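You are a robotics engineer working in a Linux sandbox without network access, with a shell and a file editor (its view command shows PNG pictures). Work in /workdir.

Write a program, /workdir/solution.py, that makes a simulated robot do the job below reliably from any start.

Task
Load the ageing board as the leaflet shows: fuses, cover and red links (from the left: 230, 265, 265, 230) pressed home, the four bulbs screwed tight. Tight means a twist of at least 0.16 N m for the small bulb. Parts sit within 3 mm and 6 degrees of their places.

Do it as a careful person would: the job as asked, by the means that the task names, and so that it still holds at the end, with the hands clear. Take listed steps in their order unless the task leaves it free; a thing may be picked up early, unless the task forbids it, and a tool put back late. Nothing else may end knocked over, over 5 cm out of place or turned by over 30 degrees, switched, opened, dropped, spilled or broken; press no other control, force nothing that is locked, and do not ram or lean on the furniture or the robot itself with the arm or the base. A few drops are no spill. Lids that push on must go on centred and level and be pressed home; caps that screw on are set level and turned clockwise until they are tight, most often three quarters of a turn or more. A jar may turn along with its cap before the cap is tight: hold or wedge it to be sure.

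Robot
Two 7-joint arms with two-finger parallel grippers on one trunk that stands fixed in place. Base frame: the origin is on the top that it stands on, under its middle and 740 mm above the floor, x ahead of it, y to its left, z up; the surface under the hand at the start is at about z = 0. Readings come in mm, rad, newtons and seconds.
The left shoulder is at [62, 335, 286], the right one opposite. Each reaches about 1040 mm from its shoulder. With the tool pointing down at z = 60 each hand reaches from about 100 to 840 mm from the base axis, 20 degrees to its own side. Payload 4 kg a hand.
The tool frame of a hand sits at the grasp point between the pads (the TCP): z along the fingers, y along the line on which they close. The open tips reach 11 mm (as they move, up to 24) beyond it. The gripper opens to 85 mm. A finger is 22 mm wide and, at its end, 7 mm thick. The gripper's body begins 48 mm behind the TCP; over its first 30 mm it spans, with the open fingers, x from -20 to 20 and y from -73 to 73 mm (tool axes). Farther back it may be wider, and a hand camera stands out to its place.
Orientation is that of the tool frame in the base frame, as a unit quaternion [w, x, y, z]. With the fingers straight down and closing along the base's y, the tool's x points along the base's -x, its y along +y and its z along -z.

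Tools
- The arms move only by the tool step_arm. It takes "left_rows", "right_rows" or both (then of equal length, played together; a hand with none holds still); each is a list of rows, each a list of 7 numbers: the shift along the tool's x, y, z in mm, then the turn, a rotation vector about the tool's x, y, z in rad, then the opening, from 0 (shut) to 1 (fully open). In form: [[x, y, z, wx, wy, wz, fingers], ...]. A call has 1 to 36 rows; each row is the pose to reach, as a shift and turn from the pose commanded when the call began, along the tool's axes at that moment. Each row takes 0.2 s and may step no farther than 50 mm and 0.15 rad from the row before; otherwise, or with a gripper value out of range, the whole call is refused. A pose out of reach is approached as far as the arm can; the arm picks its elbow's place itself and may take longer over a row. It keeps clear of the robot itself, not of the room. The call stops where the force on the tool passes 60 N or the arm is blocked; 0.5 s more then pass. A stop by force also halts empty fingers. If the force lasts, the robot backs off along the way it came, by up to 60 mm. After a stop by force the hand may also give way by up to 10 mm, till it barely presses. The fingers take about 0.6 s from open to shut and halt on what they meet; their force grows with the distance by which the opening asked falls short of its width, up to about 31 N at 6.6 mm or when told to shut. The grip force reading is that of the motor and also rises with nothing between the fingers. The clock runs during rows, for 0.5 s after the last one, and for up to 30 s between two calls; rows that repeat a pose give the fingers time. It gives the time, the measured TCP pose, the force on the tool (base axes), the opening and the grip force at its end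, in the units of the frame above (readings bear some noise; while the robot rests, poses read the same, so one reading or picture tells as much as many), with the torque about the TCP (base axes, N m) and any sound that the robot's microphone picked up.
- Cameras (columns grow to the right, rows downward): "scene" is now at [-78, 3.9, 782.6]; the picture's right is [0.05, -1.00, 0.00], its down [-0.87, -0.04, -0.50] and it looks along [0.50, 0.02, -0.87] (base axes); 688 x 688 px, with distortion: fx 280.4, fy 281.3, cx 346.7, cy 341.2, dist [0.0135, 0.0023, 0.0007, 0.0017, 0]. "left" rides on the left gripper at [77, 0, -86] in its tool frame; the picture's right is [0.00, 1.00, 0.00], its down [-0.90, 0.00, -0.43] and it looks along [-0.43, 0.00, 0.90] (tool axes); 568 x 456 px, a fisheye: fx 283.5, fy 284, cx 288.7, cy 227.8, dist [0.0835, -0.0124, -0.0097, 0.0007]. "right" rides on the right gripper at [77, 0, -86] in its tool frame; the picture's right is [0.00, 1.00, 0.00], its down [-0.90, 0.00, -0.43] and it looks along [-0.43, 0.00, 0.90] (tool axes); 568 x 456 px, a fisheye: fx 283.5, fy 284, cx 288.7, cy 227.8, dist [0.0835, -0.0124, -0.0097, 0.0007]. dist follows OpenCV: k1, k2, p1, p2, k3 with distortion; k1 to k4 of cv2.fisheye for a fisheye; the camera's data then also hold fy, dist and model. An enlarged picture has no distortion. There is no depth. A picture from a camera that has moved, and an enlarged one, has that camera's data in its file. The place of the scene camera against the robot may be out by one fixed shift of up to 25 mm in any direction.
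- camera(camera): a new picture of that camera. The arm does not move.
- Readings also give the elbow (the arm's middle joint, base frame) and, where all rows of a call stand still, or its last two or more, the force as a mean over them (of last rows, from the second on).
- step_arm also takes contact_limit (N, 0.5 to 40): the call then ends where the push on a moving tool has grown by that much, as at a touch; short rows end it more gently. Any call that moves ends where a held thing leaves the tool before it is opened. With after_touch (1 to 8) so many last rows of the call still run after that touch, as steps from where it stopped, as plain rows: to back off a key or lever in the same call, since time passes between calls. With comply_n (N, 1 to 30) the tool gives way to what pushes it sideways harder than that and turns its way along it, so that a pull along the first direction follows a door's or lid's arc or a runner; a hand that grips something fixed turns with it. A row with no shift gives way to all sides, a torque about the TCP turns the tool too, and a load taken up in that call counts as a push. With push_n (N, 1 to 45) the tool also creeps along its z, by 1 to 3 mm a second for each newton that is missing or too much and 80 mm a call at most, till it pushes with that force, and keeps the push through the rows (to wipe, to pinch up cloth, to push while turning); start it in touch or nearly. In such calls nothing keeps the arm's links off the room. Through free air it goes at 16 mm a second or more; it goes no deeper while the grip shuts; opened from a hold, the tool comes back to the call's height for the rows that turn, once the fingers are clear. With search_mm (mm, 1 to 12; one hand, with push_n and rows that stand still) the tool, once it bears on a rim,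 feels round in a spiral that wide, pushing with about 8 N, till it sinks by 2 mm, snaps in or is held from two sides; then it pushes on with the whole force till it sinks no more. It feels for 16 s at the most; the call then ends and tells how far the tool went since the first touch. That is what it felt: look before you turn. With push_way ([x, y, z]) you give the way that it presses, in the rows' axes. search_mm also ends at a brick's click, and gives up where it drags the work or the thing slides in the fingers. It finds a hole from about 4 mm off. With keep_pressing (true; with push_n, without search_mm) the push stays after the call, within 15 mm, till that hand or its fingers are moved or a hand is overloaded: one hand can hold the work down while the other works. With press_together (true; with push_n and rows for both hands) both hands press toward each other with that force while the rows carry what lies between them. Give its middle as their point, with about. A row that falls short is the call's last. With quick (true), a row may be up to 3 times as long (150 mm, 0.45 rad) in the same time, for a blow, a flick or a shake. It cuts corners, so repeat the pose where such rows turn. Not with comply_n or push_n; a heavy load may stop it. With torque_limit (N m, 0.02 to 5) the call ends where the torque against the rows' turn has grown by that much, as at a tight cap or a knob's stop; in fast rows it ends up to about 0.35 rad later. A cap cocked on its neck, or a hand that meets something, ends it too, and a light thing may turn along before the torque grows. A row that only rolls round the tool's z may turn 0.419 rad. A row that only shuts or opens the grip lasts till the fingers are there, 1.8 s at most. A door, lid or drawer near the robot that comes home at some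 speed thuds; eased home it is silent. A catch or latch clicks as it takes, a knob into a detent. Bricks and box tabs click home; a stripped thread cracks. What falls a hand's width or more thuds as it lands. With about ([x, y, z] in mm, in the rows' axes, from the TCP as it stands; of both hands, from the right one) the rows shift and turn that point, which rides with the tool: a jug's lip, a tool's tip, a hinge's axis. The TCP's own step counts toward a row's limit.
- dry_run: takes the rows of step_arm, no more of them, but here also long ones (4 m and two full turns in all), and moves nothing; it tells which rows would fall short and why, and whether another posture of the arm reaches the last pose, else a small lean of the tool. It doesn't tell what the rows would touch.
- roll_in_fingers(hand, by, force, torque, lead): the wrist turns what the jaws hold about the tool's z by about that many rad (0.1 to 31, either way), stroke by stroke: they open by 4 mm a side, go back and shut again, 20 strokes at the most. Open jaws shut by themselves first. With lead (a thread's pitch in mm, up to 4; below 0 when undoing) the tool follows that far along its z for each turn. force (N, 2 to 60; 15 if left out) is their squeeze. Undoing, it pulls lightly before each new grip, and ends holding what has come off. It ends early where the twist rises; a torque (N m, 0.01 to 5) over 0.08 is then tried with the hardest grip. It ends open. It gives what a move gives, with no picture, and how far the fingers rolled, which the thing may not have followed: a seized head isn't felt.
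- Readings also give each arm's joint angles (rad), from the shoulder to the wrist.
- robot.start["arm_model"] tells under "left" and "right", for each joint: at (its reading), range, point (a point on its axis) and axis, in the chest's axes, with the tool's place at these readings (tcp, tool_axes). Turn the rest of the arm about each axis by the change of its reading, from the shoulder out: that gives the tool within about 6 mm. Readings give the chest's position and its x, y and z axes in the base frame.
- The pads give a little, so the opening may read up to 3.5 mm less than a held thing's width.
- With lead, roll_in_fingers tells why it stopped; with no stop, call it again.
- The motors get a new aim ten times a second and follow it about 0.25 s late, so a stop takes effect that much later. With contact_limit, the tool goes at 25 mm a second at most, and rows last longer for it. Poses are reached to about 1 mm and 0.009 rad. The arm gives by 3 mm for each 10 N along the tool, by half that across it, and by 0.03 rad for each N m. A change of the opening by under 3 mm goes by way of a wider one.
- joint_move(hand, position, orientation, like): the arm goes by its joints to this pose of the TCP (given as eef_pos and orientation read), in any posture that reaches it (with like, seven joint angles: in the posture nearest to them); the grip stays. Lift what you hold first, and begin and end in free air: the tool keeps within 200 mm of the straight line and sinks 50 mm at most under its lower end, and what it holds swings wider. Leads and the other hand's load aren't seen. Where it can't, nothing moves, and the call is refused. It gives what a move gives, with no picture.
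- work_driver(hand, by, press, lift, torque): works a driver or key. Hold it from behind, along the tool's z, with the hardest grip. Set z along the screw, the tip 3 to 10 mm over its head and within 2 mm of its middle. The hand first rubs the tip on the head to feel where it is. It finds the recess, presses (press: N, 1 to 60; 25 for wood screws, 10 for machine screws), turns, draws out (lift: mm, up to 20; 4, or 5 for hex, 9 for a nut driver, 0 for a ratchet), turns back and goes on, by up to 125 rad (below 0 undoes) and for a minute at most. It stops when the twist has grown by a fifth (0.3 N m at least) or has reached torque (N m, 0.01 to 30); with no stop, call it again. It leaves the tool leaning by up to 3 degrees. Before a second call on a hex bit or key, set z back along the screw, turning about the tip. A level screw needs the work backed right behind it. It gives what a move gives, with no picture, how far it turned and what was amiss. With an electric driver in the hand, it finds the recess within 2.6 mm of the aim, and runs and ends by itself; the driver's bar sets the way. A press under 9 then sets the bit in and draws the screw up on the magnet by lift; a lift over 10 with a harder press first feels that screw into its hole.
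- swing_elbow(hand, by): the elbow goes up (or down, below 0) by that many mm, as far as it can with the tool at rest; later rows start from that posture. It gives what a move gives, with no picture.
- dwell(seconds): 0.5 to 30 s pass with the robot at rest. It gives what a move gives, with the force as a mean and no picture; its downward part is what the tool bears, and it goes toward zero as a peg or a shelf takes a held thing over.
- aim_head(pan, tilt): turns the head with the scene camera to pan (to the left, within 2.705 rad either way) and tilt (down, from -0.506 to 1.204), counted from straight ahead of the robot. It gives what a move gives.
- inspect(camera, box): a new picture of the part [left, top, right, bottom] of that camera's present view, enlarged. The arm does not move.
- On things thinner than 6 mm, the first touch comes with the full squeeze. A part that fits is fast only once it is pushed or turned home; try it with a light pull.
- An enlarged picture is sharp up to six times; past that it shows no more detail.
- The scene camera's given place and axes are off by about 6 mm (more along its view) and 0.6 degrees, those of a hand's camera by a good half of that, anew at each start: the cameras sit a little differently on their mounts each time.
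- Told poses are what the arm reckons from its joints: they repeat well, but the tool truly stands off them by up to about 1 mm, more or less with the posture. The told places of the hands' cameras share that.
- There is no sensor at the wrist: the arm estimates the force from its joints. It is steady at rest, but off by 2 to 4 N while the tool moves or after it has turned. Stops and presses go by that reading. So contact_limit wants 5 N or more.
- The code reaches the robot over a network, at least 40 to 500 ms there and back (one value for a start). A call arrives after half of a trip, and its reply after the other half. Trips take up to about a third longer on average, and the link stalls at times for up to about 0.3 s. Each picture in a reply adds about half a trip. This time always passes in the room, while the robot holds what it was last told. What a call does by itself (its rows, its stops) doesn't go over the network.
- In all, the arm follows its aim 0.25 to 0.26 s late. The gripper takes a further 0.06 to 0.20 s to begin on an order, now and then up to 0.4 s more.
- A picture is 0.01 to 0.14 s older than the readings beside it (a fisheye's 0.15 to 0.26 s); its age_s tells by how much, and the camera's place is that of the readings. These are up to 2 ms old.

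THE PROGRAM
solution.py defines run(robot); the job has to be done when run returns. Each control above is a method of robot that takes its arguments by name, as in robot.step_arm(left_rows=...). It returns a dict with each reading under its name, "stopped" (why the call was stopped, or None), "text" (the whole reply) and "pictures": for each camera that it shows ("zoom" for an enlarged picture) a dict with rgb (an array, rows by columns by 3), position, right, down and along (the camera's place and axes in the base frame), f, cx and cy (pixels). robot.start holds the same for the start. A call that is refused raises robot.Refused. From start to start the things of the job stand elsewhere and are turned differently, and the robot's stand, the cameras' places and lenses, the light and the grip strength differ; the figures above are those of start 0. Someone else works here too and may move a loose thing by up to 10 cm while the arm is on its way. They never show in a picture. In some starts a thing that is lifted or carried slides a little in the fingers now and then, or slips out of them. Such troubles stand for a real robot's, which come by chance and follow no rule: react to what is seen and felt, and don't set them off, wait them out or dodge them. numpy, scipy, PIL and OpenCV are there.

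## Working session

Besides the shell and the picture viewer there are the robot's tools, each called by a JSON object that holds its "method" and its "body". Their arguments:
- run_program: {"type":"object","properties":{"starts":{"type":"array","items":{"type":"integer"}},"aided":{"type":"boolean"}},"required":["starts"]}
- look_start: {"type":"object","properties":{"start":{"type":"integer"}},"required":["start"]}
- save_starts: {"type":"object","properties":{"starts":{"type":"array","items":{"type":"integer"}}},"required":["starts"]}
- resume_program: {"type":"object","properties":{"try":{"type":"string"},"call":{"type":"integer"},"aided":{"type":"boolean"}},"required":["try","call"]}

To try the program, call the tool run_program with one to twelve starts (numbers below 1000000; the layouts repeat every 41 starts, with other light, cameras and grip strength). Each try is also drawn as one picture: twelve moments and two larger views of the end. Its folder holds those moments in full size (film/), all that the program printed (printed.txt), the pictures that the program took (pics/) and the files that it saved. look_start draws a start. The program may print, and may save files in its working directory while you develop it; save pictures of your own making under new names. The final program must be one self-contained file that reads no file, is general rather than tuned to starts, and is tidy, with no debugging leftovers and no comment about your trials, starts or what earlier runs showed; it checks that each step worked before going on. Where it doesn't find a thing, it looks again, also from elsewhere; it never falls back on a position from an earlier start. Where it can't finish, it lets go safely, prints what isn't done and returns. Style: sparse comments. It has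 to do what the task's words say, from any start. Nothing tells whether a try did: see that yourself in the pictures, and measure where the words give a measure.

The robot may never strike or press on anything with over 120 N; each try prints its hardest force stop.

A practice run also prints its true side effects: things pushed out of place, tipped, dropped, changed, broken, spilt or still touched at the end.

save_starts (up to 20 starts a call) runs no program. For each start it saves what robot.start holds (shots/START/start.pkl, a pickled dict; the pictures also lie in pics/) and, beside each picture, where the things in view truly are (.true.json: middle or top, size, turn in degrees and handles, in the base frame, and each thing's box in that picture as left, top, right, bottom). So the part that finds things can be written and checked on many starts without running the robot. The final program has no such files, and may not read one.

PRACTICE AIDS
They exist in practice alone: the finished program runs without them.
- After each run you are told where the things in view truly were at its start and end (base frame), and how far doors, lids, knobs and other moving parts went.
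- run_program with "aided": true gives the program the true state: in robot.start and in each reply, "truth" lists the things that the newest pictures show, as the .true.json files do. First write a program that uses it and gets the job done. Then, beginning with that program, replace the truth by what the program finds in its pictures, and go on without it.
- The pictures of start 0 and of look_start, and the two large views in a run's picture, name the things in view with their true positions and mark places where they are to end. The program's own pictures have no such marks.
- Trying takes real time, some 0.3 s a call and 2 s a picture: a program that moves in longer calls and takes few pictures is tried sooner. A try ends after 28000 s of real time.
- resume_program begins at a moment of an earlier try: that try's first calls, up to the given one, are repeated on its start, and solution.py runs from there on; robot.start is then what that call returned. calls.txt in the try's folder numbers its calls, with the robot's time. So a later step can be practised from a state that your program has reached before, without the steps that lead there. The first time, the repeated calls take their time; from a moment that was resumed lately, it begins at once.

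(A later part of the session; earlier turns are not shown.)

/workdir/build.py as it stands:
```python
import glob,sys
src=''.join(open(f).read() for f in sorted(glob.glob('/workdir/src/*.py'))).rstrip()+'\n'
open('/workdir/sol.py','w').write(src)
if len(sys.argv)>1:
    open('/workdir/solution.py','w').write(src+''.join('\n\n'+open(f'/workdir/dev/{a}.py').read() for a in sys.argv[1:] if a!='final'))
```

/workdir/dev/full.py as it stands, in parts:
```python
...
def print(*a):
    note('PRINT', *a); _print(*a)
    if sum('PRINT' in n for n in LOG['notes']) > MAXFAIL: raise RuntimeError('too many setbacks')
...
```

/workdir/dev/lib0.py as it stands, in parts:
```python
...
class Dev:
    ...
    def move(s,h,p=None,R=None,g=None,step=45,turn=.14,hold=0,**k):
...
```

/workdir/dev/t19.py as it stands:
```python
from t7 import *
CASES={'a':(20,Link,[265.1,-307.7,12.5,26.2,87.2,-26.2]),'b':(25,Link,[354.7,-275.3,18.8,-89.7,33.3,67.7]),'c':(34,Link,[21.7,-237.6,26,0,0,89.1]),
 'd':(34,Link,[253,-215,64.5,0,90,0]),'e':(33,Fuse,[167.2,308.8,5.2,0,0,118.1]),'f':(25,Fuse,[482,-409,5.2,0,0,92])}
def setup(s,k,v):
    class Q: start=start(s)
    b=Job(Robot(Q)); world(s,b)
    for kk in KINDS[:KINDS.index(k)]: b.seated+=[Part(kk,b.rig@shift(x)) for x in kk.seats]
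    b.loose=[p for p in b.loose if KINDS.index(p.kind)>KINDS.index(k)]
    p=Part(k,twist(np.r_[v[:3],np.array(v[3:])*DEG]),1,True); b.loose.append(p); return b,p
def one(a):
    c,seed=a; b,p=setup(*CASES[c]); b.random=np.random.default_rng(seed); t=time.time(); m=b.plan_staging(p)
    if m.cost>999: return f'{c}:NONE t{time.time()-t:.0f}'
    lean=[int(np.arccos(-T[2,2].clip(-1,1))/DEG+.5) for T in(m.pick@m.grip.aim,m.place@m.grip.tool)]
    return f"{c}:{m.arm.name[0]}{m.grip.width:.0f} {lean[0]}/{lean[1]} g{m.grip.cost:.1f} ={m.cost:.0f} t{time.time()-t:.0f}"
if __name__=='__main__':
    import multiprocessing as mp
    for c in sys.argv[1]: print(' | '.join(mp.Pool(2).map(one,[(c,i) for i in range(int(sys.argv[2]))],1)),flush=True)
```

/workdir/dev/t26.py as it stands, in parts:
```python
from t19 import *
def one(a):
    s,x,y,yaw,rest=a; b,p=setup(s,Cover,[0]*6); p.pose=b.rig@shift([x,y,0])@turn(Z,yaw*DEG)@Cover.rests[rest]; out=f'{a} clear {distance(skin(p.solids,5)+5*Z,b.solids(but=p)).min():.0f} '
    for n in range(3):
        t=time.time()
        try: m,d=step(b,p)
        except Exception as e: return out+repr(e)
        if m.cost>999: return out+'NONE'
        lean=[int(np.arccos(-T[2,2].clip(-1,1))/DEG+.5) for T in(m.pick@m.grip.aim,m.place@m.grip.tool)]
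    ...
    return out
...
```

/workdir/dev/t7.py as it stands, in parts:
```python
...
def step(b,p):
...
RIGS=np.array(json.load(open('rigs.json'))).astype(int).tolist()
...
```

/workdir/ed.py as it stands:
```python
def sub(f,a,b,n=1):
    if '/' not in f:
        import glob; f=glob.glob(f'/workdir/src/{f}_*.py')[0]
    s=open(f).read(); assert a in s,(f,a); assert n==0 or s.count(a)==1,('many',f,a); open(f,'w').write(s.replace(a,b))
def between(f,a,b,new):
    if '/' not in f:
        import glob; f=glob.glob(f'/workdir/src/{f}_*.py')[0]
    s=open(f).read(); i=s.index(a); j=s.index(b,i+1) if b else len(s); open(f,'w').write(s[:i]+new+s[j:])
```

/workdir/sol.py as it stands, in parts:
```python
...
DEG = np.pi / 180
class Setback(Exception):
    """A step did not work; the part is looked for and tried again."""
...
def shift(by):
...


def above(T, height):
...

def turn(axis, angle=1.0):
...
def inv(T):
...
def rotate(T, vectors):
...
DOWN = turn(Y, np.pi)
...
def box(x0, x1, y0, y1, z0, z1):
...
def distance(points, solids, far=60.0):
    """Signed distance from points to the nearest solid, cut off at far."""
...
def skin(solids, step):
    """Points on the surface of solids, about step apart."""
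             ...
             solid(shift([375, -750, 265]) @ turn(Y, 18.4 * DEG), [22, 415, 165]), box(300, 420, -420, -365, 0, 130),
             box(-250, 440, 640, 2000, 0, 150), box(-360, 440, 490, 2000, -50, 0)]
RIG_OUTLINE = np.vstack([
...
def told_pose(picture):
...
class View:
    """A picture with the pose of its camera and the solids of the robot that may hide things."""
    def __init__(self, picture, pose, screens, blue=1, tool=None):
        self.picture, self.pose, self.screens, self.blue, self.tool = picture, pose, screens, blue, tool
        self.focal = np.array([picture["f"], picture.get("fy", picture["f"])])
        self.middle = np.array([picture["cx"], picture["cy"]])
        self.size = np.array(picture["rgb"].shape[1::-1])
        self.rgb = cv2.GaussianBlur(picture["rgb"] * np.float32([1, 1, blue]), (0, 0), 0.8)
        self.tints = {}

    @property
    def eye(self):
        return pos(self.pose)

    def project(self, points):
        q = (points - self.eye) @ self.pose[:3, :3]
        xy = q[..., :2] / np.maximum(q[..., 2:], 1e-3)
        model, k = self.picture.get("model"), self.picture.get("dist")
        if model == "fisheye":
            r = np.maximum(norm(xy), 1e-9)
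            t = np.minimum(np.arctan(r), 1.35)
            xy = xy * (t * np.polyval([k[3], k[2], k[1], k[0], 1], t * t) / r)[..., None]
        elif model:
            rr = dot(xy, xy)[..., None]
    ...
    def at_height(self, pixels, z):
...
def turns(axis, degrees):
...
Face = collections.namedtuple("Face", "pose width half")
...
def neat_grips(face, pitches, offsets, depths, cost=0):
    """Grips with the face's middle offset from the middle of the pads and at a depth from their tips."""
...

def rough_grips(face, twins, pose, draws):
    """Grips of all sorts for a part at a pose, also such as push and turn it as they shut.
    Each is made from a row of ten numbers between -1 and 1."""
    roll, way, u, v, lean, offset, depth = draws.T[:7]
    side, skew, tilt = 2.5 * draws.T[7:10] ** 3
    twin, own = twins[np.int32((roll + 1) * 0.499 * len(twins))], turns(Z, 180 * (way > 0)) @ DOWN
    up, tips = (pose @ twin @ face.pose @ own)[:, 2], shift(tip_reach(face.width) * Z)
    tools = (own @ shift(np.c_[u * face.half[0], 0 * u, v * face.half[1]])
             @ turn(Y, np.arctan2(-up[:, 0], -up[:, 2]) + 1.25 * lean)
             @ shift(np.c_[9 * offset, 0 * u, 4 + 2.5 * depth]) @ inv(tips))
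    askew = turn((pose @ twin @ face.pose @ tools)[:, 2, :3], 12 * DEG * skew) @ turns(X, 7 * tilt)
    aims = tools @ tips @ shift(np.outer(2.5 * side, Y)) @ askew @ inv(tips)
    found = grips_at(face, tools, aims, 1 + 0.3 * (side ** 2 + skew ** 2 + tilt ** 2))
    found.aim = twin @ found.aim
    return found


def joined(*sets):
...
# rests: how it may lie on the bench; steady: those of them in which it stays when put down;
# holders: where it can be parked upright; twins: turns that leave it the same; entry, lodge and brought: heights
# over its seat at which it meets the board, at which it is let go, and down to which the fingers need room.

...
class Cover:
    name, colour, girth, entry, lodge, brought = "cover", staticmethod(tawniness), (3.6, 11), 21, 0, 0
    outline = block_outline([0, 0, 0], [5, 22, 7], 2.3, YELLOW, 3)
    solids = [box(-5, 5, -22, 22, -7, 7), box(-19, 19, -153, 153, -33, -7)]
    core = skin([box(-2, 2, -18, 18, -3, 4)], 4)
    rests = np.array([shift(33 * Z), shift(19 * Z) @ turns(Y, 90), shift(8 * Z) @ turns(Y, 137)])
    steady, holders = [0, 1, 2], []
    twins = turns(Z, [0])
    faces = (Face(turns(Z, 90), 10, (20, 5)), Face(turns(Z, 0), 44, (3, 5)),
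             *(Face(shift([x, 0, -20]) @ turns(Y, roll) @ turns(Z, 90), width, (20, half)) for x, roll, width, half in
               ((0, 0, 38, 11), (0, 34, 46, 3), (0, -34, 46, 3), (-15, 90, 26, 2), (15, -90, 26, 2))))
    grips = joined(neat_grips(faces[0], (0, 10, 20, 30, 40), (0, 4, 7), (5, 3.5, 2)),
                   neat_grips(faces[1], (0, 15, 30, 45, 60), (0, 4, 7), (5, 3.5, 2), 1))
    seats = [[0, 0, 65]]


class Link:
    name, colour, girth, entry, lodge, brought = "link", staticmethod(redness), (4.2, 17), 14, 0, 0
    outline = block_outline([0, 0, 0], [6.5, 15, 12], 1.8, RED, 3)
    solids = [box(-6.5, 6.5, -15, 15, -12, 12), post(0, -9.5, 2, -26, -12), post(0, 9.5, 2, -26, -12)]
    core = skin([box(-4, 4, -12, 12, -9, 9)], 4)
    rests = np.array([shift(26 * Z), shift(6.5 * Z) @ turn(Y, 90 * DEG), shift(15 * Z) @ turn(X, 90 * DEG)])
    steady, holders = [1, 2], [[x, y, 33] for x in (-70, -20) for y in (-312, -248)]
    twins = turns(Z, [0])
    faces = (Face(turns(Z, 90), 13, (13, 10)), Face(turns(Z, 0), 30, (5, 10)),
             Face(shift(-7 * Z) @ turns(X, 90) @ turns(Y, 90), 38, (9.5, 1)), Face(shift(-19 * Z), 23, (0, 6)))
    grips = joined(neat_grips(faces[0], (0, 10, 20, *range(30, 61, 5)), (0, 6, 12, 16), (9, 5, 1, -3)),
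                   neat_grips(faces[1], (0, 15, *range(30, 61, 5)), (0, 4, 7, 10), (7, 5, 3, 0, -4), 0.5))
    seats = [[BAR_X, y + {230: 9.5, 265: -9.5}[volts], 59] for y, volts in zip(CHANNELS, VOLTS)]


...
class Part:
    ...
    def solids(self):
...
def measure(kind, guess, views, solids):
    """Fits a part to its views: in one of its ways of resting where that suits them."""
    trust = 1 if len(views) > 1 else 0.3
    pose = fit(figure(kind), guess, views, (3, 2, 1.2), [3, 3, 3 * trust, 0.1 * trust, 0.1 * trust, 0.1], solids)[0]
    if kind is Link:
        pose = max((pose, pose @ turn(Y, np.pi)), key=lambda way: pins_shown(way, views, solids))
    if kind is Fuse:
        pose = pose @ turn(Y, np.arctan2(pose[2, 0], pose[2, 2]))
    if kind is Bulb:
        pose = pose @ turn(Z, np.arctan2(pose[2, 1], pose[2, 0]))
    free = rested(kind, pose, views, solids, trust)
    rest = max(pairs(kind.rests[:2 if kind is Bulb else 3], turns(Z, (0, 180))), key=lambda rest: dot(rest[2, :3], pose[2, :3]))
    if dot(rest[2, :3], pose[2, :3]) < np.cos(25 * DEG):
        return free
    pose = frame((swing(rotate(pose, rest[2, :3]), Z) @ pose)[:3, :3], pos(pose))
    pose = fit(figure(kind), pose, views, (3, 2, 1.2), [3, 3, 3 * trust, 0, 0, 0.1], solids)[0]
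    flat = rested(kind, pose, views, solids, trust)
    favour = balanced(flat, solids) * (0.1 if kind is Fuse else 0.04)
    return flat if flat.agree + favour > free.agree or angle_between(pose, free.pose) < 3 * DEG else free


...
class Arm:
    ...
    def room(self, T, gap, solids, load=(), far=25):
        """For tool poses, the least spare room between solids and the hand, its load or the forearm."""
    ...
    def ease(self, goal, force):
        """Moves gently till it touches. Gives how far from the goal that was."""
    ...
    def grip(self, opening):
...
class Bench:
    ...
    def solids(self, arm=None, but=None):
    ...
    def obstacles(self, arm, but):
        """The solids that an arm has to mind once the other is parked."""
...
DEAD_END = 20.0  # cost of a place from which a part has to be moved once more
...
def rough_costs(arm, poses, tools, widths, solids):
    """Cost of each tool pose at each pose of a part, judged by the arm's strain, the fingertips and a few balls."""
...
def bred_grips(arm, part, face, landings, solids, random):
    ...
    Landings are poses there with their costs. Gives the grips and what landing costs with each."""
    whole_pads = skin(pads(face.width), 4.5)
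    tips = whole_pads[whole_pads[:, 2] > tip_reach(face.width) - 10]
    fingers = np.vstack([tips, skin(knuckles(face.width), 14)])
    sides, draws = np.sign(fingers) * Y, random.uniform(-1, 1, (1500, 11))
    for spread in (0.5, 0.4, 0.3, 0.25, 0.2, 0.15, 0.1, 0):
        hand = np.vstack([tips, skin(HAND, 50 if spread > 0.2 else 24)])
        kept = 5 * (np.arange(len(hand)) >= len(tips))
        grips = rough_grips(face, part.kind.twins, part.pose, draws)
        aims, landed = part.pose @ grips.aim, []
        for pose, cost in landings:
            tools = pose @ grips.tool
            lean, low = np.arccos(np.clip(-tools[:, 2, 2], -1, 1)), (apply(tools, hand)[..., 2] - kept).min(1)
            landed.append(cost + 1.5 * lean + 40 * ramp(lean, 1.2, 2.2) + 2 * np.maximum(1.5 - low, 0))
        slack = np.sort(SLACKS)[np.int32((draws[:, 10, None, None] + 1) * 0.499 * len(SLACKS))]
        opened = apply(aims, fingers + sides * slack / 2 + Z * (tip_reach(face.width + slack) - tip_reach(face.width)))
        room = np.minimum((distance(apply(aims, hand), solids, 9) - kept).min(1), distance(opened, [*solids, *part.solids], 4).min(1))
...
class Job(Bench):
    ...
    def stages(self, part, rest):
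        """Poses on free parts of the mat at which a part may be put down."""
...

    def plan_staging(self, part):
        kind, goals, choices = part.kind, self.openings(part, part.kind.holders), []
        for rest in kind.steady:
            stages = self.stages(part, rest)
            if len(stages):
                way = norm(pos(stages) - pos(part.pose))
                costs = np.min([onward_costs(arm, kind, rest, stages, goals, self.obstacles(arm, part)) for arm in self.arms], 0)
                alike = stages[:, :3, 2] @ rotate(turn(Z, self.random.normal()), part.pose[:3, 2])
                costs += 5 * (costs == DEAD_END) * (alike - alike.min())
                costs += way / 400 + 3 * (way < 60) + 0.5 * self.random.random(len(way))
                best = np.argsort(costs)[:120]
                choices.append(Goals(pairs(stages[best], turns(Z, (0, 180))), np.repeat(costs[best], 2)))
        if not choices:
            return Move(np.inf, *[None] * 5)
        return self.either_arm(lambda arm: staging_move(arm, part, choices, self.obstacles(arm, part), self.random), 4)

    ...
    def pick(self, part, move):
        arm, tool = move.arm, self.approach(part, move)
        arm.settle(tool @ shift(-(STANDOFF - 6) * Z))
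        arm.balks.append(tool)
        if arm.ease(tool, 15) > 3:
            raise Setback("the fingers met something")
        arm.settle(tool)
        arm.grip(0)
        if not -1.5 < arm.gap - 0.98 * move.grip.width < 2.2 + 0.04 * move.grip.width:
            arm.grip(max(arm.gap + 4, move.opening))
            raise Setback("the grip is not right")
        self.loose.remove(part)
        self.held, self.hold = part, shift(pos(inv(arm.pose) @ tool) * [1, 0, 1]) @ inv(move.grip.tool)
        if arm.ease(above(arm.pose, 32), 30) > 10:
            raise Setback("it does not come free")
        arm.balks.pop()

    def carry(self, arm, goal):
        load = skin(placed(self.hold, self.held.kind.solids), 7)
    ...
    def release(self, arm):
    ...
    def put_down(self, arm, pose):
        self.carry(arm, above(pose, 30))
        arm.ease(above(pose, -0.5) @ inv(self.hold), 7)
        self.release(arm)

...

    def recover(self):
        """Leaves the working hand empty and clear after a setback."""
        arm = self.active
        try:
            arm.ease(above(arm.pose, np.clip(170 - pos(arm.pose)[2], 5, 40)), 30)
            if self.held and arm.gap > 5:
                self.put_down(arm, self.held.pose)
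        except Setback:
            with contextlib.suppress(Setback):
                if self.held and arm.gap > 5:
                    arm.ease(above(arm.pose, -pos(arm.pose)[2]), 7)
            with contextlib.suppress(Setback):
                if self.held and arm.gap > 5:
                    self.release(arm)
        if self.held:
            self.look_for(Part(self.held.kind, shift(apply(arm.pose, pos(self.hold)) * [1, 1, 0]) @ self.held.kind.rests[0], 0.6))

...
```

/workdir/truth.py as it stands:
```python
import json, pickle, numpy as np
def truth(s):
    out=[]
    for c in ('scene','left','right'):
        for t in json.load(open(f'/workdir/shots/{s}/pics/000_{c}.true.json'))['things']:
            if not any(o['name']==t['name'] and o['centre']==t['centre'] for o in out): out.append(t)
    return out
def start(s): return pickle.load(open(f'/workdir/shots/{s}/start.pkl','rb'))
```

View /workdir/v/a.png

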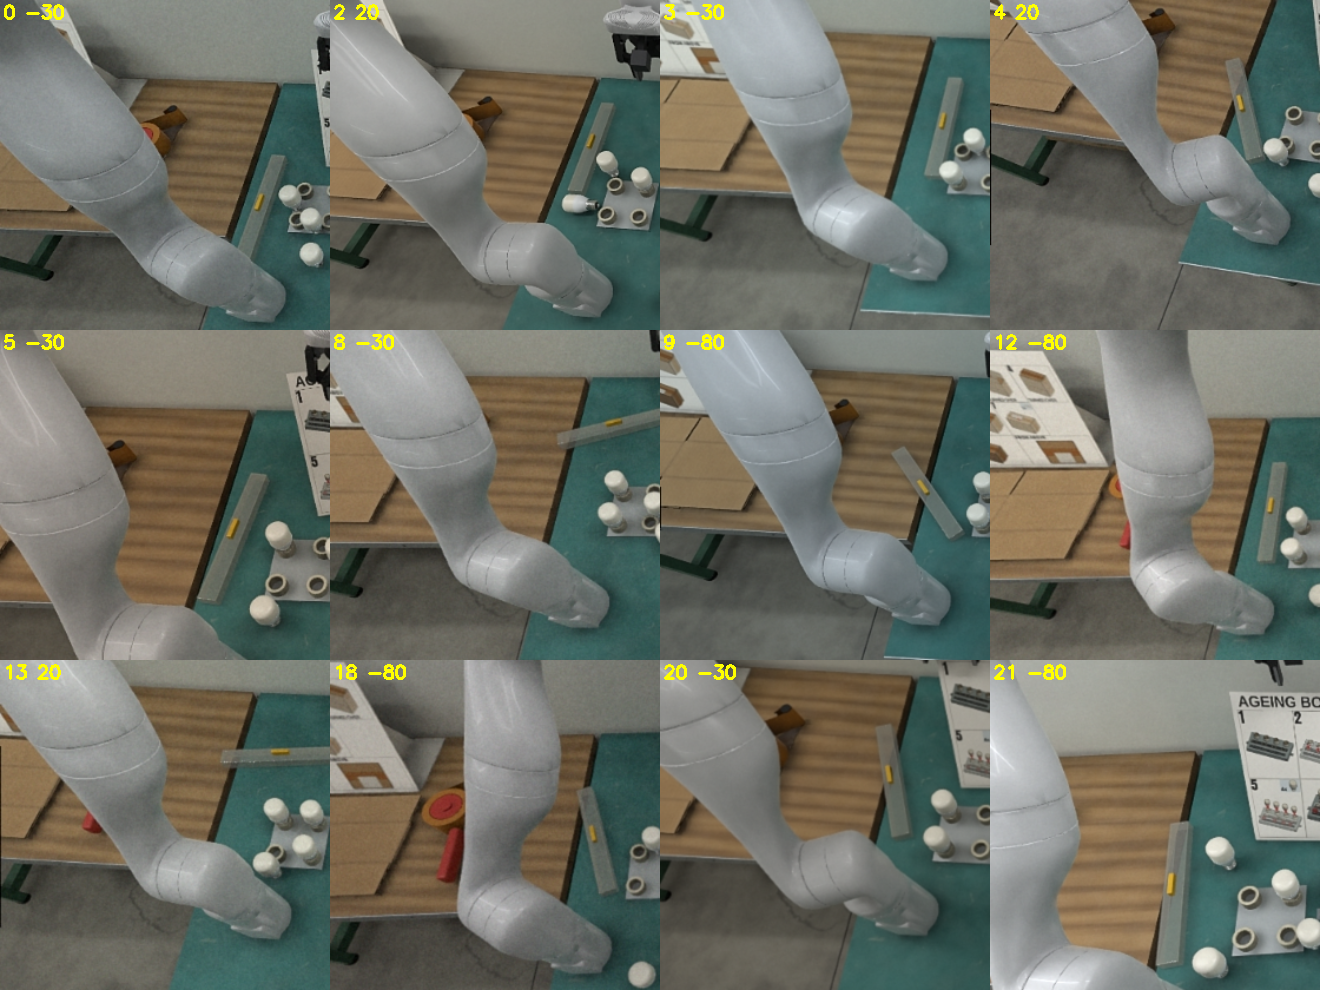

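```bash
cd /workdir && python3 - <<'E'
import sys; sys.path[:0]=['.','dev']
from t7 import *
for s,px in ((0,[(187,115),(168,140),(275,90)]),(20,[(143,58),(135,45)]),(18,[(135,140),(130,215),(113,82)]),(5,[(135,122)]),(9,[(197,82)])):
    p=start(s)['pictures']['scene']; v=View(p,told_pose(p),[])
    print(s,RIGS[s],[(v.at_height(np.array(q)*280/330+[0,180],25)-RIGS[s]).round().tolist() for q in px])
E
cat > e_tmp.py <<'E'
from ed import *
sub('b',"box(-250, 440, 640, 2000, 0, 150), box(-360, 440, 490, 2000, -50, 0)]","box(-250, 440, 680, 2000, 0, 70), box(100, 440, 800, 2000, 0, 290), box(-360, 440, 490, 2000, -50, 0)]")
sub('e','''def rough_grips(face, twins, pose, draws):
    """Grips of all sorts for a part at a pose, also such as push and turn it as they shut.
    Each is made from a row of ten numbers between -1 and 1."""
    roll, way, u, v, lean, offset, depth = draws.T[:7]
    side, skew, tilt = 2.5 * draws.T[7:10] ** 3
''','''def rough_grips(face, part, draws):
    """Grips of all sorts for a part, also such as push and turn it as they shut.
    Each is made from a row of ten numbers between -1 and 1."""
    roll, way, u, v, lean, offset, depth = draws.T[:7]
    side, skew, tilt = 2.5 * draws.T[7:10] ** 3
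    pose, twins, play = part.pose, part.kind.twins, (1 if part.kind is Cover else 12) * DEG
''')
sub('e',"12 * DEG * skew)","play * skew)")
sub('e','''             *(Face(shift([x, 0, -20]) @ turns(Y, roll) @ turns(Z, 90), width, (20, half)) for x, roll, width, half in
               ((0, 0, 38, 11), (0, 34, 46, 3), (0, -34, 46, 3), (-15, 90, 26, 2), (15, -90, 26, 2))))
''','''             *(Face(shift(-20 * Z) @ turns(Y, roll) @ turns(Z, 90), width, (20, half))
               for roll, width, half in ((0, 38, 11), (34, 46, 3), (-34, 46, 3))),
             *(Face(shift([12 * s, 46 * s, -20]) @ turns(Y, 90 * s) @ turns(Z, 90), 26, (5, 1)) for s in (-1, 1)))
    righting = joined(*(neat_grips(face, [0], [0], [4]) for face in faces[-2:]))
''')
sub('h',"rough_grips(face, part.kind.twins, part.pose, draws)","rough_grips(face, part, draws)")
sub('i','''                alike = stages[:, :3, 2] @ rotate(turn(Z, self.random.normal()), part.pose[:3, 2])
                costs += 5 * (costs == DEAD_END) * (alike - alike.min())
''','''                costs += (costs == DEAD_END) * self.detour_costs(part, stages)
''')
sub('i','''    def plan_staging(self, part):''','''    def detour_costs(self, part, stages):
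        """Ranks stages that lead to no seat: a cover is to lie where it can be rolled over, other parts turned away."""
        if part.kind is Cover:
            costs = np.min([rough_costs(arm, stages, Cover.righting.tool, Cover.righting.width, self.obstacles(arm, part))
                            for arm in self.arms], (0, 2), initial=10)
        else:
            costs = 5 * stages[:, :3, 2] @ rotate(turn(Z, self.random.normal()), part.pose[:3, 2])
        return costs - costs.min()

    def plan_staging(self, part):''')
sub('i','''        arm.ease(above(pose, -0.5) @ inv(self.hold), 7)
        self.release(arm)''','''        if arm.ease(above(pose, -0.5) @ inv(self.hold), 7) > 14:
            arm.balks.append(arm.pose)
            raise Setback("something lies where it was to be put")
        self.release(arm)''')
sub('i','''    def recover(self):
        """Leaves the working hand empty and clear after a setback."""''','''    @property
    def holding(self):
        return self.held and self.active.gap > 1.5

    def recover(self):
        """Leaves the working hand empty and clear after a setback."""''')
sub('i',"if self.held and arm.gap > 5:","if self.holding:",0)
sub('i','''            raise Setback("it does not come free")
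''','''            raise Setback("it does not come free")
        if arm.gap < move.grip.width / 2:
            raise Setback("it slipped in the fingers")
''')
E
python3 e_tmp.py && python3 build.py && cd dev && cd .. && PYTHONPATH=.:dev python3 dev/t26.py
```

```text
0 [295, -30, 0] [[293.0, 739.0, 25.0], [196.0, 757.0, 25.0], [411.0, 500.0, 25.0]]
20 [245, -30, 0] [[267.0, 724.0, 25.0], [305.0, 756.0, 25.0]]
18 [245, -80, 0] [[218.0, 777.0, 25.0], [4.0, 721.0, 25.0], [421.0, 903.0, 25.0]]
5 [295, -30, 0] [[255.0, 704.0, 25.0]]
9 [295, -80, 0] [[271.0, 723.0, 25.0]]Traceback (most recent call last):
  File "/workdir/dev/t26.py", line 1, in <module>
    from t19 import *
  File "/workdir/dev/t19.py", line 1, in <module>
    from t7 import *
  File "/workdir/dev/t7.py", line 1, in <module>
    from t5 import *
  File "/workdir/dev/t5.py", line 3, in <module>
    from show import *; from sol import *; from truth import start
    ^^^^^^^^^^^^^^^^^^
  File "/workdir/show.py", line 1, in <module>
    import sys,pickle,glob,cv2,numpy as np
ModuleNotFoundError: No module named 'cv2'
```

```bash
cd /workdir && time python3 dev/t26.py
```

```text
(37, -60, 470, 0, 2) clear -6  | Sl26 45/1 g1.0 =23 up0.0 t33 | Sl26 1/0 g1.0 =8 up0.0 t29 | Dl44 45/45 g1.7 =6 up1.0 t1
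(37, -60, 470, 90, 2) clear 4  | Sl46 7/9 g1.0 =23 up-0.7 t27 | Sl26 45/2 g1.0 =11 up0.0 t25 | Dl44 45/45 g1.7 =6 up1.0 t1
(37, -60, 470, 270, 2) clear 4  | Sl46 6/9 g1.0 =23 up-0.7 t25 | Sl26 45/2 g1.0 =11 up0.0 t29 | Dl44 45/45 g1.7 =6 up1.0 t1
(2, 150, 0, 0, 2) clear -6  | Sl26 44/40 g3.1 =32 up0.0 t43 | Sl26 0/0 g1.1 =6 up0.0 t34 | Dr44 45/45 g1.7 =5 up1.0 t1
(2, 150, 0, 180, 2) clear 4  | Sl46 12/13 g3.6 =26 up-0.7 t41 | Sl26 48/22 g1.1 =8 up0.0 t25 | Dr44 45/45 g1.7 =5 up1.0 t2
(2, -150, 0, 0, 2) clear 4  | Sl26 30/1 g5.3 =16 up0.0 t36 | Dr44 45/45 g1.7 =5 up1.0 t2
(2, -150, 0, 180, 2) clear 4  | Sl46 6/9 g1.1 =23 up-0.7 t44 | Sl26 45/21 g1.2 =8 up0.0 t35 | Dr44 45/45 g1.7 =5 up1.0 t2
(2, 150, 0, 0, 1) clear -6  | Sl44 0/0 g1.7 =8 up0.0 t43 | Dr44 45/45 g1.7 =5 up1.0 t2
(2, 150, 0, 180, 1) clear 5  | Sl26 0/0 g1.0 =6 up0.0 t41 | Dr44 45/45 g1.7 =5 up1.0 t2
(2, -150, 0, 0, 1) clear 5  | Sl44 26/26 g1.7 =9 up0.0 t45 | Dr44 45/45 g1.7 =5 up1.0 t1
(2, -150, 0, 180, 1) clear 5  | Sl26 3/3 g1.0 =7 up0.0 t41 | Dr44 45/45 g1.7 =5 up1.0 t1
(37, -60, 470, 90, 1) clear 5  | Sl26 0/0 g1.0 =7 up0.0 t28 | Dl44 45/45 g1.7 =6 up1.0 t1
(37, -60, 470, 270, 1) clear 5  | Sl26 0/0 g1.0 =8 up0.0 t30 | Dl44 45/45 g1.7 =6 up1.0 t1
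real	5m39.752s
user	9m19.379s
sys	0m4.148s
```

```bash
cd /workdir && cat > e_tmp.py <<'E'
from ed import *
sub('e',"(1 if part.kind is Cover else 12) * DEG","0.1 if part.kind is Cover else 1")
sub('e',"play * skew) @ turns(X, 7 * tilt)","12 * DEG * play * skew) @ turns(X, 7 * play * tilt)")
sub('e','''    rests = np.array([shift(26 * Z), shift(6.5 * Z) @ turn(Y, 90 * DEG), shift(15 * Z) @ turn(X, 90 * DEG)])
    steady, holders = [1, 2], ''','''    rests = np.array([shift(26 * Z), shift(6.5 * Z) @ turns(Y, 90), shift(15 * Z) @ turns(X, 90), shift(12 * Z) @ DOWN])
    steady, holders = [1, 2, 3], ''')
sub('e',"kind.rests[:2 if kind is Bulb else 3]","kind.rests[:2 if kind is Bulb else None]")
E
python3 e_tmp.py && python3 build.py && cat src/d_fit.py && cat dev/log.py dev/full.py | cut -c1-200 | head -70
```

```text
def redness(c):
    other = np.maximum(c[..., 1], c[..., 2])
    return ramp((c[..., 0] - other) / (c[..., 0] + other + 10), 0.08, 0.22) * (1 - yellowness(c))


def yellowness(c):
    return ramp((c[..., 1] - c[..., 2]) / (c[..., 0] + 20), 0.15, 0.3) * (c[..., 0] > c[..., 1])


def goldenness(c):
    return ramp((c[..., 1] - c[..., 2]) / (c[..., 0] + 20), 0.25, 0.35) * (c[..., 0] > c[..., 1])


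def tawniness(picture):
    """Narrow patches that are yellower than what is around them, if only faintly."""
    r, g, b = cv2.split(cv2.GaussianBlur(picture, (0, 0), 1))
    yellow = np.maximum((r + g - 2 * b) / (2 * r + 40), 0.03)
    ahead = cv2.morphologyEx(yellow, cv2.MORPH_TOPHAT, np.ones((81, 81)))
    return ramp(ahead - 0.2 * yellow, 0.04, 0.075) * ramp((g - b) / (r + 20), 0.05, 0.1) * (r > g)


def paleness(c):
    return ramp(c.min(-1) / (c.max(-1) + 1), 0.66, 0.78) * ramp(c.min(-1), 35, 60)


def warmth(c):
    return (c[..., 0] - c[..., 2]) / (c.mean(-1) + 10)


def creaminess(picture):
    soft = cv2.GaussianBlur(picture, (0, 0), 1.2)
    cream = ramp(abs(warmth(soft) - 0.095), 0.07, 0.045)
    return paleness(soft) * np.maximum(cream, ramp(soft[..., 0], 245, 252))


def white_balance(views, rig):
    """The gain of blue with which the board and the tray show their own greys."""
    greys = [([[-30, y, 32] for y in range(-150, 151, 10)], -0.06), ([[5, y, 6] for y in range(-335, -220, 8)], -0.01)]
    casts = []
    for view, (points, grey) in itertools.product(views, greys):
        points = apply(rig, points)
        colours = view.colours(points[view.sees(points, placed(rig, RIG))]) / [1, 1, view.blue]
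        casts.extend(warmth(colours[colours.max(1) < 245]) - grey)
    return np.exp(1.07 * np.median([0, *casts]))


def rise(inner, outer, tone):
    return np.where(tone.any(-1) & (tone != RED).any(-1), dot(inner - outer, tone), norm(inner - outer))


def contrast(inner, outer, tone):
    """How clearly two colours make an edge of a tone, from 0 to 1."""
    clear = np.sqrt(ramp(rise(inner, outer, tone) / (inner.mean(-1) + outer.mean(-1) + 30), 0.02, 0.25))
    return np.where((tone == RED).all(-1), clear * ramp(redness(inner) - redness(outer), 0, 0.7), clear)


def outline(edges, poses, eye):
    """The edge samples that show from an eye: pose index, point, tangent, outward normal and tone."""
    sight = unit(apply(inv(poses), eye)[:, None] - edges[:, 0])
    painted = 0.25 * ~edges[:, 5].any(1)
    index, sample = np.nonzero((dot(sight, edges[:, 4]) > painted) != (dot(sight, edges[:, 5]) > 0))
    point, along, out, tone, _, _, radius = edges[sample].transpose(1, 0, 2)
    normal = unit(np.cross(along, sight[index, sample]))
    normal *= np.sign(dot(normal, out))[:, None]
    turned = np.stack([point + radius * normal, along, normal], 1) @ poses[index, :3, :3].transpose(0, 2, 1)
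    return index, turned[:, 0] + pos(poses)[index], turned[:, 1], turned[:, 2], tone


def likeness(edges, poses, views, width):
    """For each pose, how well the pictures show that outline, from 0 to 1."""
    total = np.zeros(len(poses))
    for view, first in itertools.product(views, range(0, len(poses), 1000)):
        some = poses[first:first + 1000]
        index, point, _, normal, tone = outline(edges, some, view.eye)
        normal *= max(width, 2 * view.grain(pos(some[0])))
        inner, outer = view.colours(point - normal), view.colours(point + normal)
        score = np.where((tone == PALE).all(1), paleness(inner), 1) * contrast(inner, outer, tone)
        total[first:first + 1000] += np.bincount(index, score, len(some)) / (np.bincount(index, None, len(some)) + 1e-9)
    return total / max(len(views), 1)


def match(edges, pose, view, reach, solids):
    """Finds edges near an outline. Gives model points, the planes through the camera on which they
    were seen, and a weight that is 0 where no edge was found."""
    _, point, along, normal, tone = outline(edges, pose[None], view.eye)
    seen = view.sees(point + normal, solids)
    if not seen.any():
        return np.zeros((0, 3)), np.zeros((0, 3)), np.zeros(0)
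    point, along, normal, tone = point[seen], along[seen], normal[seen], tone[seen]
    grain = view.grain(point.mean(0))
    reach = max(reach, 2.5 * grain)
    offsets, step = np.linspace(-reach, reach, 25, retstep=True)
    spots, pixel = point[:, None] + offsets[:, None] * normal[:, None], max(step, 0.8 * grain) * normal[:, None]
    slope = rise(view.colours(spots - pixel), view.colours(spots + pixel), tone[:, None])
    inner, outer = view.colours(spots - 2 * pixel), view.colours(spots + 3 * pixel)
    sharp = slope > 0.3 * rise(inner, outer, tone[:, None])
    peak = (slope[:, 1:-1] >= slope[:, :-2]) & (slope[:, 1:-1] > slope[:, 2:])
    merit = peak * (sharp * contrast(inner, outer, tone[:, None]))[:, 1:-1]
    k, rows = (merit * (1 - 0.5 * (offsets[1:-1] / reach) ** 2)).argmax(1), np.arange(len(point))
    a, b, c = (slope[rows, k + d] for d in range(3))
    offset = offsets[k + 1] + step * np.clip((a - c) / np.minimum(2 * (a - 2 * b + c), -1e-9), -0.5, 0.5)
    plane = unit(np.cross(along, point + offset[:, None] * normal - view.eye))
    return apply(inv(pose), point), plane @ view.pose[:3, :3], np.minimum(2 * merit[rows, k], 1)


def misfit(matches, poses):
    """How far matched points lie off their planes, for poses in each camera's frame."""
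    return np.concatenate([dot(apply(pose, points), planes) for (points, planes, _), pose in zip(matches, poses)])


def adjust(errors, weight, noise, spread, start):
    """Robust least squares; spread is each unknown's expected size, 0 where it is fixed."""
    spread = np.array(spread, float)
    free = np.flatnonzero(spread)
    now, steps = errors(start), np.diag(spread)[free]
    slopes = np.stack([(errors(start + 1e-4 * s) - now) * 1e4 for s in steps], 1)
    change = np.zeros(len(free))
    for slack in (8, 5, 3, 2, 1.5, 1, 1):
        w = weight / noise ** 2 / (1 + ((now + slopes @ change) / (slack * noise)) ** 2) ** 1.5
        change = np.linalg.solve(slopes.T * w @ slopes + np.eye(len(free)), -slopes.T @ (w * now) - start[free] / spread[free])
    return start + change @ steps


def fit(edges, guess, views, reaches, spread, solids, axes=None):
    """Moves a pose till its outline lies on the pictures' edges, free along and about the given axes as far
    as spread says; of several cameras each may be a little off. Gives the pose and, per view, the share
    of the outline that agrees."""
    def moved(v):
        return pivot @ twist(v[:6]) @ inv(pivot) @ guess

    def as_seen(v):
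        return shift((rays @ v[6:].reshape(-1, 3, 1))[..., 0]) @ moved(v)

    def errors(v):
        return misfit(matches, inv(np.array([view.pose for view in views])) @ as_seen(v))

    pivot = frame(np.eye(3) if axes is None else axes[:3, :3], pos(guess))
    rays = np.array([swing(Z, unit(view.eye - pos(guess)))[:3, :3] for view in views])
    spread = np.r_[spread, np.tile([0.7, 0.7, 3], len(views)) * (len(views) > 1)]
    change = np.zeros(len(spread))
    for reach in reaches:
        matches = [match(edges, pose, view, reach, solids) for view, pose in zip(views, as_seen(change))]
        grains = [view.grain(apply(guess, m[0].mean(0))) if len(m[0]) else 1 for view, m in zip(views, matches)]
        counts = [len(m[0]) for m in matches]
        noise, weight = np.repeat(0.15 + 0.5 * np.array(grains), counts), np.concatenate([m[2] for m in matches])
        change = adjust(errors, weight, noise, spread, change)
    agree = (abs(errors(change)) < 2 * noise) * (weight > 0)
    return moved(change), np.array([a.mean() if len(a) > 7 else np.nan for a in np.split(agree, np.cumsum(counts)[:-1])])


def rig_guesses(view, screens, step=6, cells=145):
    """Poses at which a plan of the rig correlates with the picture, the likeliest first."""
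    around, ticks = view.at_height(view.middle, 0), step * np.arange(-cells, cells + 1)
    ground = around + np.stack(np.meshgrid(ticks, ticks, 38, indexing="ij"), -1).reshape(-1, 3)
    colours = view.colours(ground)
    red, green, _ = colours.T
    mat = 0.5 * ramp((green - red) / (green + red + 10), 0.1, 0.2)
    plan = np.float32([ramp(red, 0, np.percentile(red, 90)), mat, yellowness(colours)]).T
    plan[~view.sees(ground, screens)] = 0.4, 0.15, 0
    plan = cv2.GaussianBlur(plan.reshape(len(ticks), -1, 3), (0, 0), 1)
    points = np.mgrid[-130:141:step, -385:221:step, 38:39][..., 0].transpose(1, 2, 0)
    rims, bores = ([post(SOCKET_X, y, radius, 0, 61) for y in CHANNELS] for radius in (21, 13))
    layers = [([TRAY], 5, 0.7), ([BOARD], 1, 0.5), ([BOARD], 29, 0.6), ([STRIP, BAR], 34, 0.2), ([BAR], 45, 0.2),
              (rims, 38, 1), (rims, 60, 1), (bores, 60, 0.4)]
    guesses = []
    for yaw in range(-180, 180, 4):
        pose, pattern = shift(around) @ turn(Z, yaw * DEG), np.full((*points.shape[:2], 3), (0.25, 0.5, 0), np.float32)
        eye = apply(inv(pose), view.eye)
        for solids, z, shade in layers:
            pattern[distance(points + (z - 38) * eye / eye[2], solids, 1) < 0] = shade, 0, solids is bores
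        turned = cv2.warpAffine(plan, cv2.getRotationMatrix2D((cells, cells), -yaw, 1), plan.shape[:2])
        scores = cv2.matchTemplate(turned, cv2.GaussianBlur(pattern, (0, 0), 1), cv2.TM_CCOEFF_NORMED)
        for _ in range(5):
            _, score, _, (j, i) = cv2.minMaxLoc(scores)
            cv2.circle(scores, (j, i), 10, -1, -1)
            offset = [ticks[i], ticks[j], 38] - points[0, 0]
            guesses.append((score + 0.1 * np.cos(yaw * DEG) - norm(offset) / 5000, pose @ shift(offset)))
    poses = [pose for _, pose in sorted(guesses, key=lambda guess: -guess[0])]
    return [pose for k, pose in enumerate(poses[:120]) if all(norm(pos(pose) - pos(other)) > 25 for other in poses[:k])]


def find_leaflet(view, rig, solids):
    x, y, yaw = np.mgrid[150:420:12, -400:400:16, -30:31:4].reshape(3, -1)
    poses = rig @ shift(np.c_[x, y, 0 * x]) @ turn(Z, yaw * DEG)
    guess = poses[likeness(LEAFLET_OUTLINE, poses, [view], 10).argmax()]
    return fit(LEAFLET_OUTLINE, guess, [view], (16, 10, 6), (20, 20, 0, 0, 0, 0.1), solids)


def level(T):
    return shift(pos(T) * [1, 1, 0]) @ turn(Z, np.arctan2(T[1, 0], T[0, 0]))


def sight_rig(view, guess, screens):
    """The rig's pose as one picture shows it, and the share of its outline that agrees."""
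    pivot = level(frame(guess[:3, :3], view.at_height(view.size / 2, 40)))
    for span, step, lift, yaw in ((42, 6, 12, 0.03), (6, 2, 5, 0.015), (2, 1, 2, 0.006)):
        x, y, z, a = np.mgrid[-span:span + 1:step, -span:span + 1:step, -2:3, -1:2].reshape(4, -1)
        toward = unit(view.eye - pos(pivot))
        poses = shift(np.c_[x, y, 0 * x] + np.outer(z * lift, toward)) @ pivot @ turn(Z, a * yaw) @ inv(pivot) @ guess
        guess = poses[likeness(RIG_OUTLINE[::3], poses, [view], 0.6 * step).argmax()]
    solids = [*screens, *placed(guess, RIG)]
    rig, agree = fit(RIG_OUTLINE, guess, [view], (4, 3, 2, 1.5), (10, 10, 10, 0.015, 0.015, 0.05), solids)
    return rig, np.nan_to_num(agree[0])


def align(arm, views, rigs):
    """The level pose of the rig and the camera's mounting error that explain all views."""
    matches = [match(RIG_OUTLINE, rig, view, 1.5, placed(rig, RIG)) for view, rig in zip(views, rigs)]
    weight, change = np.concatenate([m[2] for m in matches]), np.zeros(12)

    def errors(v):
        return misfit(matches, [inv(arm.camera(view.tool, v[6:])) @ level(rigs[0]) @ twist(v[:6]) for view in views])

    for noise in (3, 0.6, 0.3):
        change = adjust(errors, weight, noise, [20, 20, 0, 0, 0, 0.1, 4, 4, 4, 0.01, 0.01, 0.01], change)
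    return level(rigs[0]) @ twist(change[:6]), change[6:]


import pickle, time, traceback
np.set_printoptions(suppress=True, precision=2, linewidth=200)
LOG = dict(calls=[], views=[], notes=[], truth=[])
def note(*a):
    LOG['notes'].append(f"[{len(LOG['calls'])} v{len(LOG['views'])-1}] " + ' '.join(str(x) for x in a))
_call = Robot.call
def call(self, control, **k):
    r = _call(self, control, **k)
    LOG['calls'].append(dict(name=control, args={a: (len(b), b[-1]) if 'rows' in a else b for a, b in k.items()},
        r={a: b for a, b in r.items() if a not in ('pictures', 'text')}, cpu=time.process_time(), wall=time.time()))
    if control == 'roll_in_fingers' or 'search_mm' in k: LOG['calls'][-1]['text'] = r['text']
    if control == 'swing_elbow': note('SWING', k)
    return r
Robot.call = call
def logged(f):
    def g(self, *a, **k):
        v = f(self, *a, **k); v.n = len(LOG['views'])
        LOG['views'].append(dict(picture={a: b for a, b in v.picture.items() if a != 'rgb'}, jpg=cv2.imencode('.jpg', v.picture['rgb'], [1, 97, cv2.IMWRITE_JPEG_SAMPLING_FACTOR, 0x111111])[1],
            pose=v.pose, screens=v.screens, tool=v.tool, blue=v.blue, call=len(LOG['calls']), cam=getattr(self, 'name', 'scene')))
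        return v
    return g
Arm.look = logged(Arm.look); Bench.scene = logged(Bench.scene)
def spy(name, show):
    f = globals()[name]
    def g(*a, **k):
        r = f(*a, **k); note(name, show(r)); return r
    globals()[name] = g
def six(T): return np.r_[pos(T), turn_of(T) / DEG].round(1).tolist()
spy('sight_rig', lambda r: (six(r[0]), round(float(r[1]), 2)))
spy('align', lambda r: (six(r[0]), (r[1] * [1, 1, 1, 1e3, 1e3, 1e3]).round(1).tolist())); spy('find_leaflet', lambda r: (six(r[0]), r[1]))
def guarded(main):
    def run(robot):
        t = time.time(); LOG['start'] = {a: b for a, b in robot.start.items() if a != 'pictures'}
        try: main(robot)
        except Exception: note('CRASH', traceback.format_exc()[-700:])
        note('wall', round(time.time() - t), 'cpu', round(time.process_time()))
        pickle.dump(LOG, open('out.pkl', 'wb')); open('notes.txt', 'w').write('\n'.join(LOG['notes']) + '\n')
    return run
def mspy(cls, name, show=None, pre=None):
    f = getattr(cls, name)
    def g(self, *a, **k):
        if pre: note(name + '>', pre(self, *a, **k))
        r = f(self, *a, **k)
        if show and 'pose' not in k: note(name, show(self, r, *a))
        return r
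    setattr(cls, name, g)
def pstr(p): return f"{p.kind.name}{six(p.pose)} {p.agree:.2f}{'S' if p.sure else ''}"
def lean(T): return int(np.arccos(np.clip(-T[2, 2], -1, 1)) / DEG + .5)
mspy(Bench, 'record', lambda s, r, *a: '; '.join(pstr(p) for p in r))
mspy(Bench, 'examine', pre=lambda s, p: pstr(p))
mspy(Job, 'pick', lambda s, r, p, m: f"gap {m.arm.gap} {pstr(p)} hold {six(s.hold)}", lambda s, p, m: pstr(p))
mspy(Job, 'sight_hold', lambda s, r, a: f"{six(s.hold)} gap {a.gap} mount {pos(a.mount).round(2)}")
mspy(Job, 'sight_board', lambda s, r, *a: six(inv(s.rig) @ r))
for n in ('centre', 'press_home', 'screw', 'confirm', 'recover', 'put_down', 'survey', 'release'):
    if hasattr(Job, n): mspy(Job, n, pre=lambda *a, **k: '')
mspy(Arm, 'ease', lambda s, r, *a: f"short {r:.1f} at {pos(s.pose)} F {s.reading('contact_force')}")
mspy(Arm, 'press', lambda s, r, *a: f"{a} at {pos(s.pose)} F {s.reading('contact_force')} {r.get('heard')} {r['stopped']}")
for n in ('plan_seating', 'plan_staging'): mspy(Job, n, lambda s, m, p, *a: m.cost < 999 and f"{m.arm.name} cost {m.cost:.1f} g{m.grip.cost:.1f} w{m.grip.width} open {m.opening} lean {lean(m.pick @ m.
_fit = fit
import sys
def fit(edges, guess, *a, **k):
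    r = _fit(edges, guess, *a, **k); f = sys._getframe(1); who = f.f_code.co_name
    if who.startswith('<'): who = f.f_back.f_code.co_name
    if who in ('approach', 'sits', 'sight_hold', 'sight_board'): note('  fit', who, (pos(r[0]) - pos(guess)).round(1), round(angle_between(r[0], guess) / DEG, 1), r[1])
    return r
_print = print
def print(*a):
    note('PRINT', *a); _print(*a)
    if sum('PRINT' in n for n in LOG['notes']) > MAXFAIL: raise RuntimeError('too many setbacks')
MAXFAIL, MAXWALL = 14, 4200
```

```bash
cd /workdir && cat > dev/t29.py <<'E'
from t19 import *
def one(a):
    s,k,v=a; b,p=setup(s,k,v); out=f'{s} {v} clear {distance(skin(p.solids,5)+2*Z,b.solids(but=p)).min():.0f} '
    for n in range(4):
        t=time.time()
        m,d=step(b,p)
        if m.cost>999: return out+'NONE'
        lean=[int(np.arccos(-T[2,2].clip(-1,1))/DEG+.5) for T in(m.pick@m.grip.aim,m.place@m.grip.tool)]
        out+=f" | {d}{m.arm.name[0]}{m.grip.width:.0f} {lean[0]}/{lean[1]} g{m.grip.cost:.1f} ={m.cost:.0f} up{m.place[2,2]:.1f} t{time.time()-t:.0f}"; p.pose=m.place
        if d=='D': break
    return out
if __name__=='__main__':
    import multiprocessing as mp
    C=[(34,Link,[223,-328,33,0,180,0]),(34,Link,[100,-150,12,0,180,0]),(34,Link,[400,-350,12,0,180,0])]+[CASES[c] for c in 'abcd']
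    for r in mp.Pool(2).imap(one,C): print(r,flush=True)
E
time python3 dev/t29.py
```

```text
34 [223, -328, 33, 0, 180, 0] clear 2  | Sr23 50/40 g1.6 =15 up0.0 t47 | Dl30 40/50 g2.3 =8 up1.0 t22
34 [100, -150, 12, 0, 180, 0] clear 2  | Sl13 0/0 g1.0 =23 up-1.0 t27 | Sr23 0/0 g1.0 =21 up-1.0 t36 | Sr30 0/0 g1.0 =21 up-1.0 t23 | Sr13 0/0 g1.0 =21 up-1.0 t36
34 [400, -350, 12, 0, 180, 0] clear 2  | Sl13 43/47 g1.2 =12 up0.0 t27 | Dr13 40/50 g0.9 =4 up1.0 t0
20 [265.1, -307.7, 12.5, 26.2, 87.2, -26.2] clear 2  | Sl30 7/7 g5.4 =18 up0.0 t32 | Dr30 45/45 g3.3 =9 up1.0 t24
25 [354.7, -275.3, 18.8, -89.7, 33.3, 67.7] clear 2  | Sl38 24/2 g1.5 =12 up0.0 t31 | Dr30 55/35 g2.1 =6 up1.0 t2
34 [21.7, -237.6, 26, 0, 0, 89.1] clear 2 NONE
34 [253, -215, 64.5, 0, 90, 0] clear 2  | Dr30 50/40 g2.0 =8 up1.0 t35
real	3m14.443s
user	4m49.951s
sys	0m2.292s
```

```bash
cd /workdir && cat > e_tmp.py <<'E'
from ed import *
between('i','''        """Ranks stages that lead to no seat''','''        return costs - costs.min()''','''        """Ranks stages that lead to no seat: an upturned part is to lie where it can be righted, others turned away."""
        if stages[0, 2, 2] < -0.5:
            grips = part.kind.righting
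            costs = [rough_costs(arm, stages, grips.tool, grips.width, self.obstacles(arm, part)) for arm in self.arms]
            costs = np.min(costs, (0, 2), initial=10)
        else:
            costs = 5 * stages[:, :3, 2] @ rotate(turn(Z, self.random.normal()), part.pose[:3, 2])
''')
sub('e','''(7, 5, 3, 0, -4), 0.5))
''','''(7, 5, 3, 0, -4), 0.5))
    righting = neat_grips(faces[0], [135], [0], [1])
''')
sub('e','''# holders: where it can be parked upright; twins: turns that leave it the same; entry, lodge and brought: heights
# over its seat at which it meets the board, at which it is let go, and down to which the fingers need room.''','''# holders: where it can be parked upright; twins: turns that leave it the same; righting: grips that roll it over
# when it is upturned; entry, lodge and brought: heights over its seat at which it meets the board, at which
# it is let go, and down to which the fingers need room.''')
E
python3 e_tmp.py && python3 build.py && grep -n -A10 "def detour" src/i_job.py && sed -i "s/+\[CASES\[c\] for c in 'abcd'\]/+[(34,Link,[120,50,12,127,127,0])]/" dev/t29.py && time python3 dev/t29.py && python3 dev/t19.py c 6
```

```text
43:    def detour_costs(self, part, stages):
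44-        """Ranks stages that lead to no seat: an upturned part is to lie where it can be righted, others turned away."""
45-        if stages[0, 2, 2] < -0.5:
46-            grips = part.kind.righting
47-            costs = [rough_costs(arm, stages, grips.tool, grips.width, self.obstacles(arm, part)) for arm in self.arms]
48-            costs = np.min(costs, (0, 2), initial=10)
49-        else:
50-            costs = 5 * stages[:, :3, 2] @ rotate(turn(Z, self.random.normal()), part.pose[:3, 2])
51-        return costs - costs.min()
52-
53-    def plan_staging(self, part):
34 [223, -328, 33, 0, 180, 0] clear 2  | Sr30 53/37 g1.2 =14 up0.0 t39 | Dl30 40/50 g2.3 =8 up1.0 t32
34 [100, -150, 12, 0, 180, 0] clear 2  | Sl30 0/0 g1.0 =23 up-1.0 t38 | Sl13 39/51 g1.1 =12 up0.0 t34 | Dr13 40/50 g0.9 =4 up1.0 t0
34 [400, -350, 12, 0, 180, 0] clear 2  | Sl13 39/51 g1.6 =16 up0.0 t31 | Dr13 40/50 g0.9 =4 up1.0 t0
34 [120, 50, 12, 127, 127, 0] clear 2  | Sr23 2/1 g1.2 =23 up-1.0 t30 | Sr30 1/1 g1.0 =24 up-1.0 t35 | Sl30 0/0 g1.0 =21 up-1.0 t34 | Sl13 37/53 g3.1 =18 up0.0 t39
c:NONE t12 | c:NONE t13 | c:NONE t13 | c:NONE t14 | c:NONE t13 | c:NONE t15
real	3m32.794s
user	4m20.877s
sys	0m1.938s
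```

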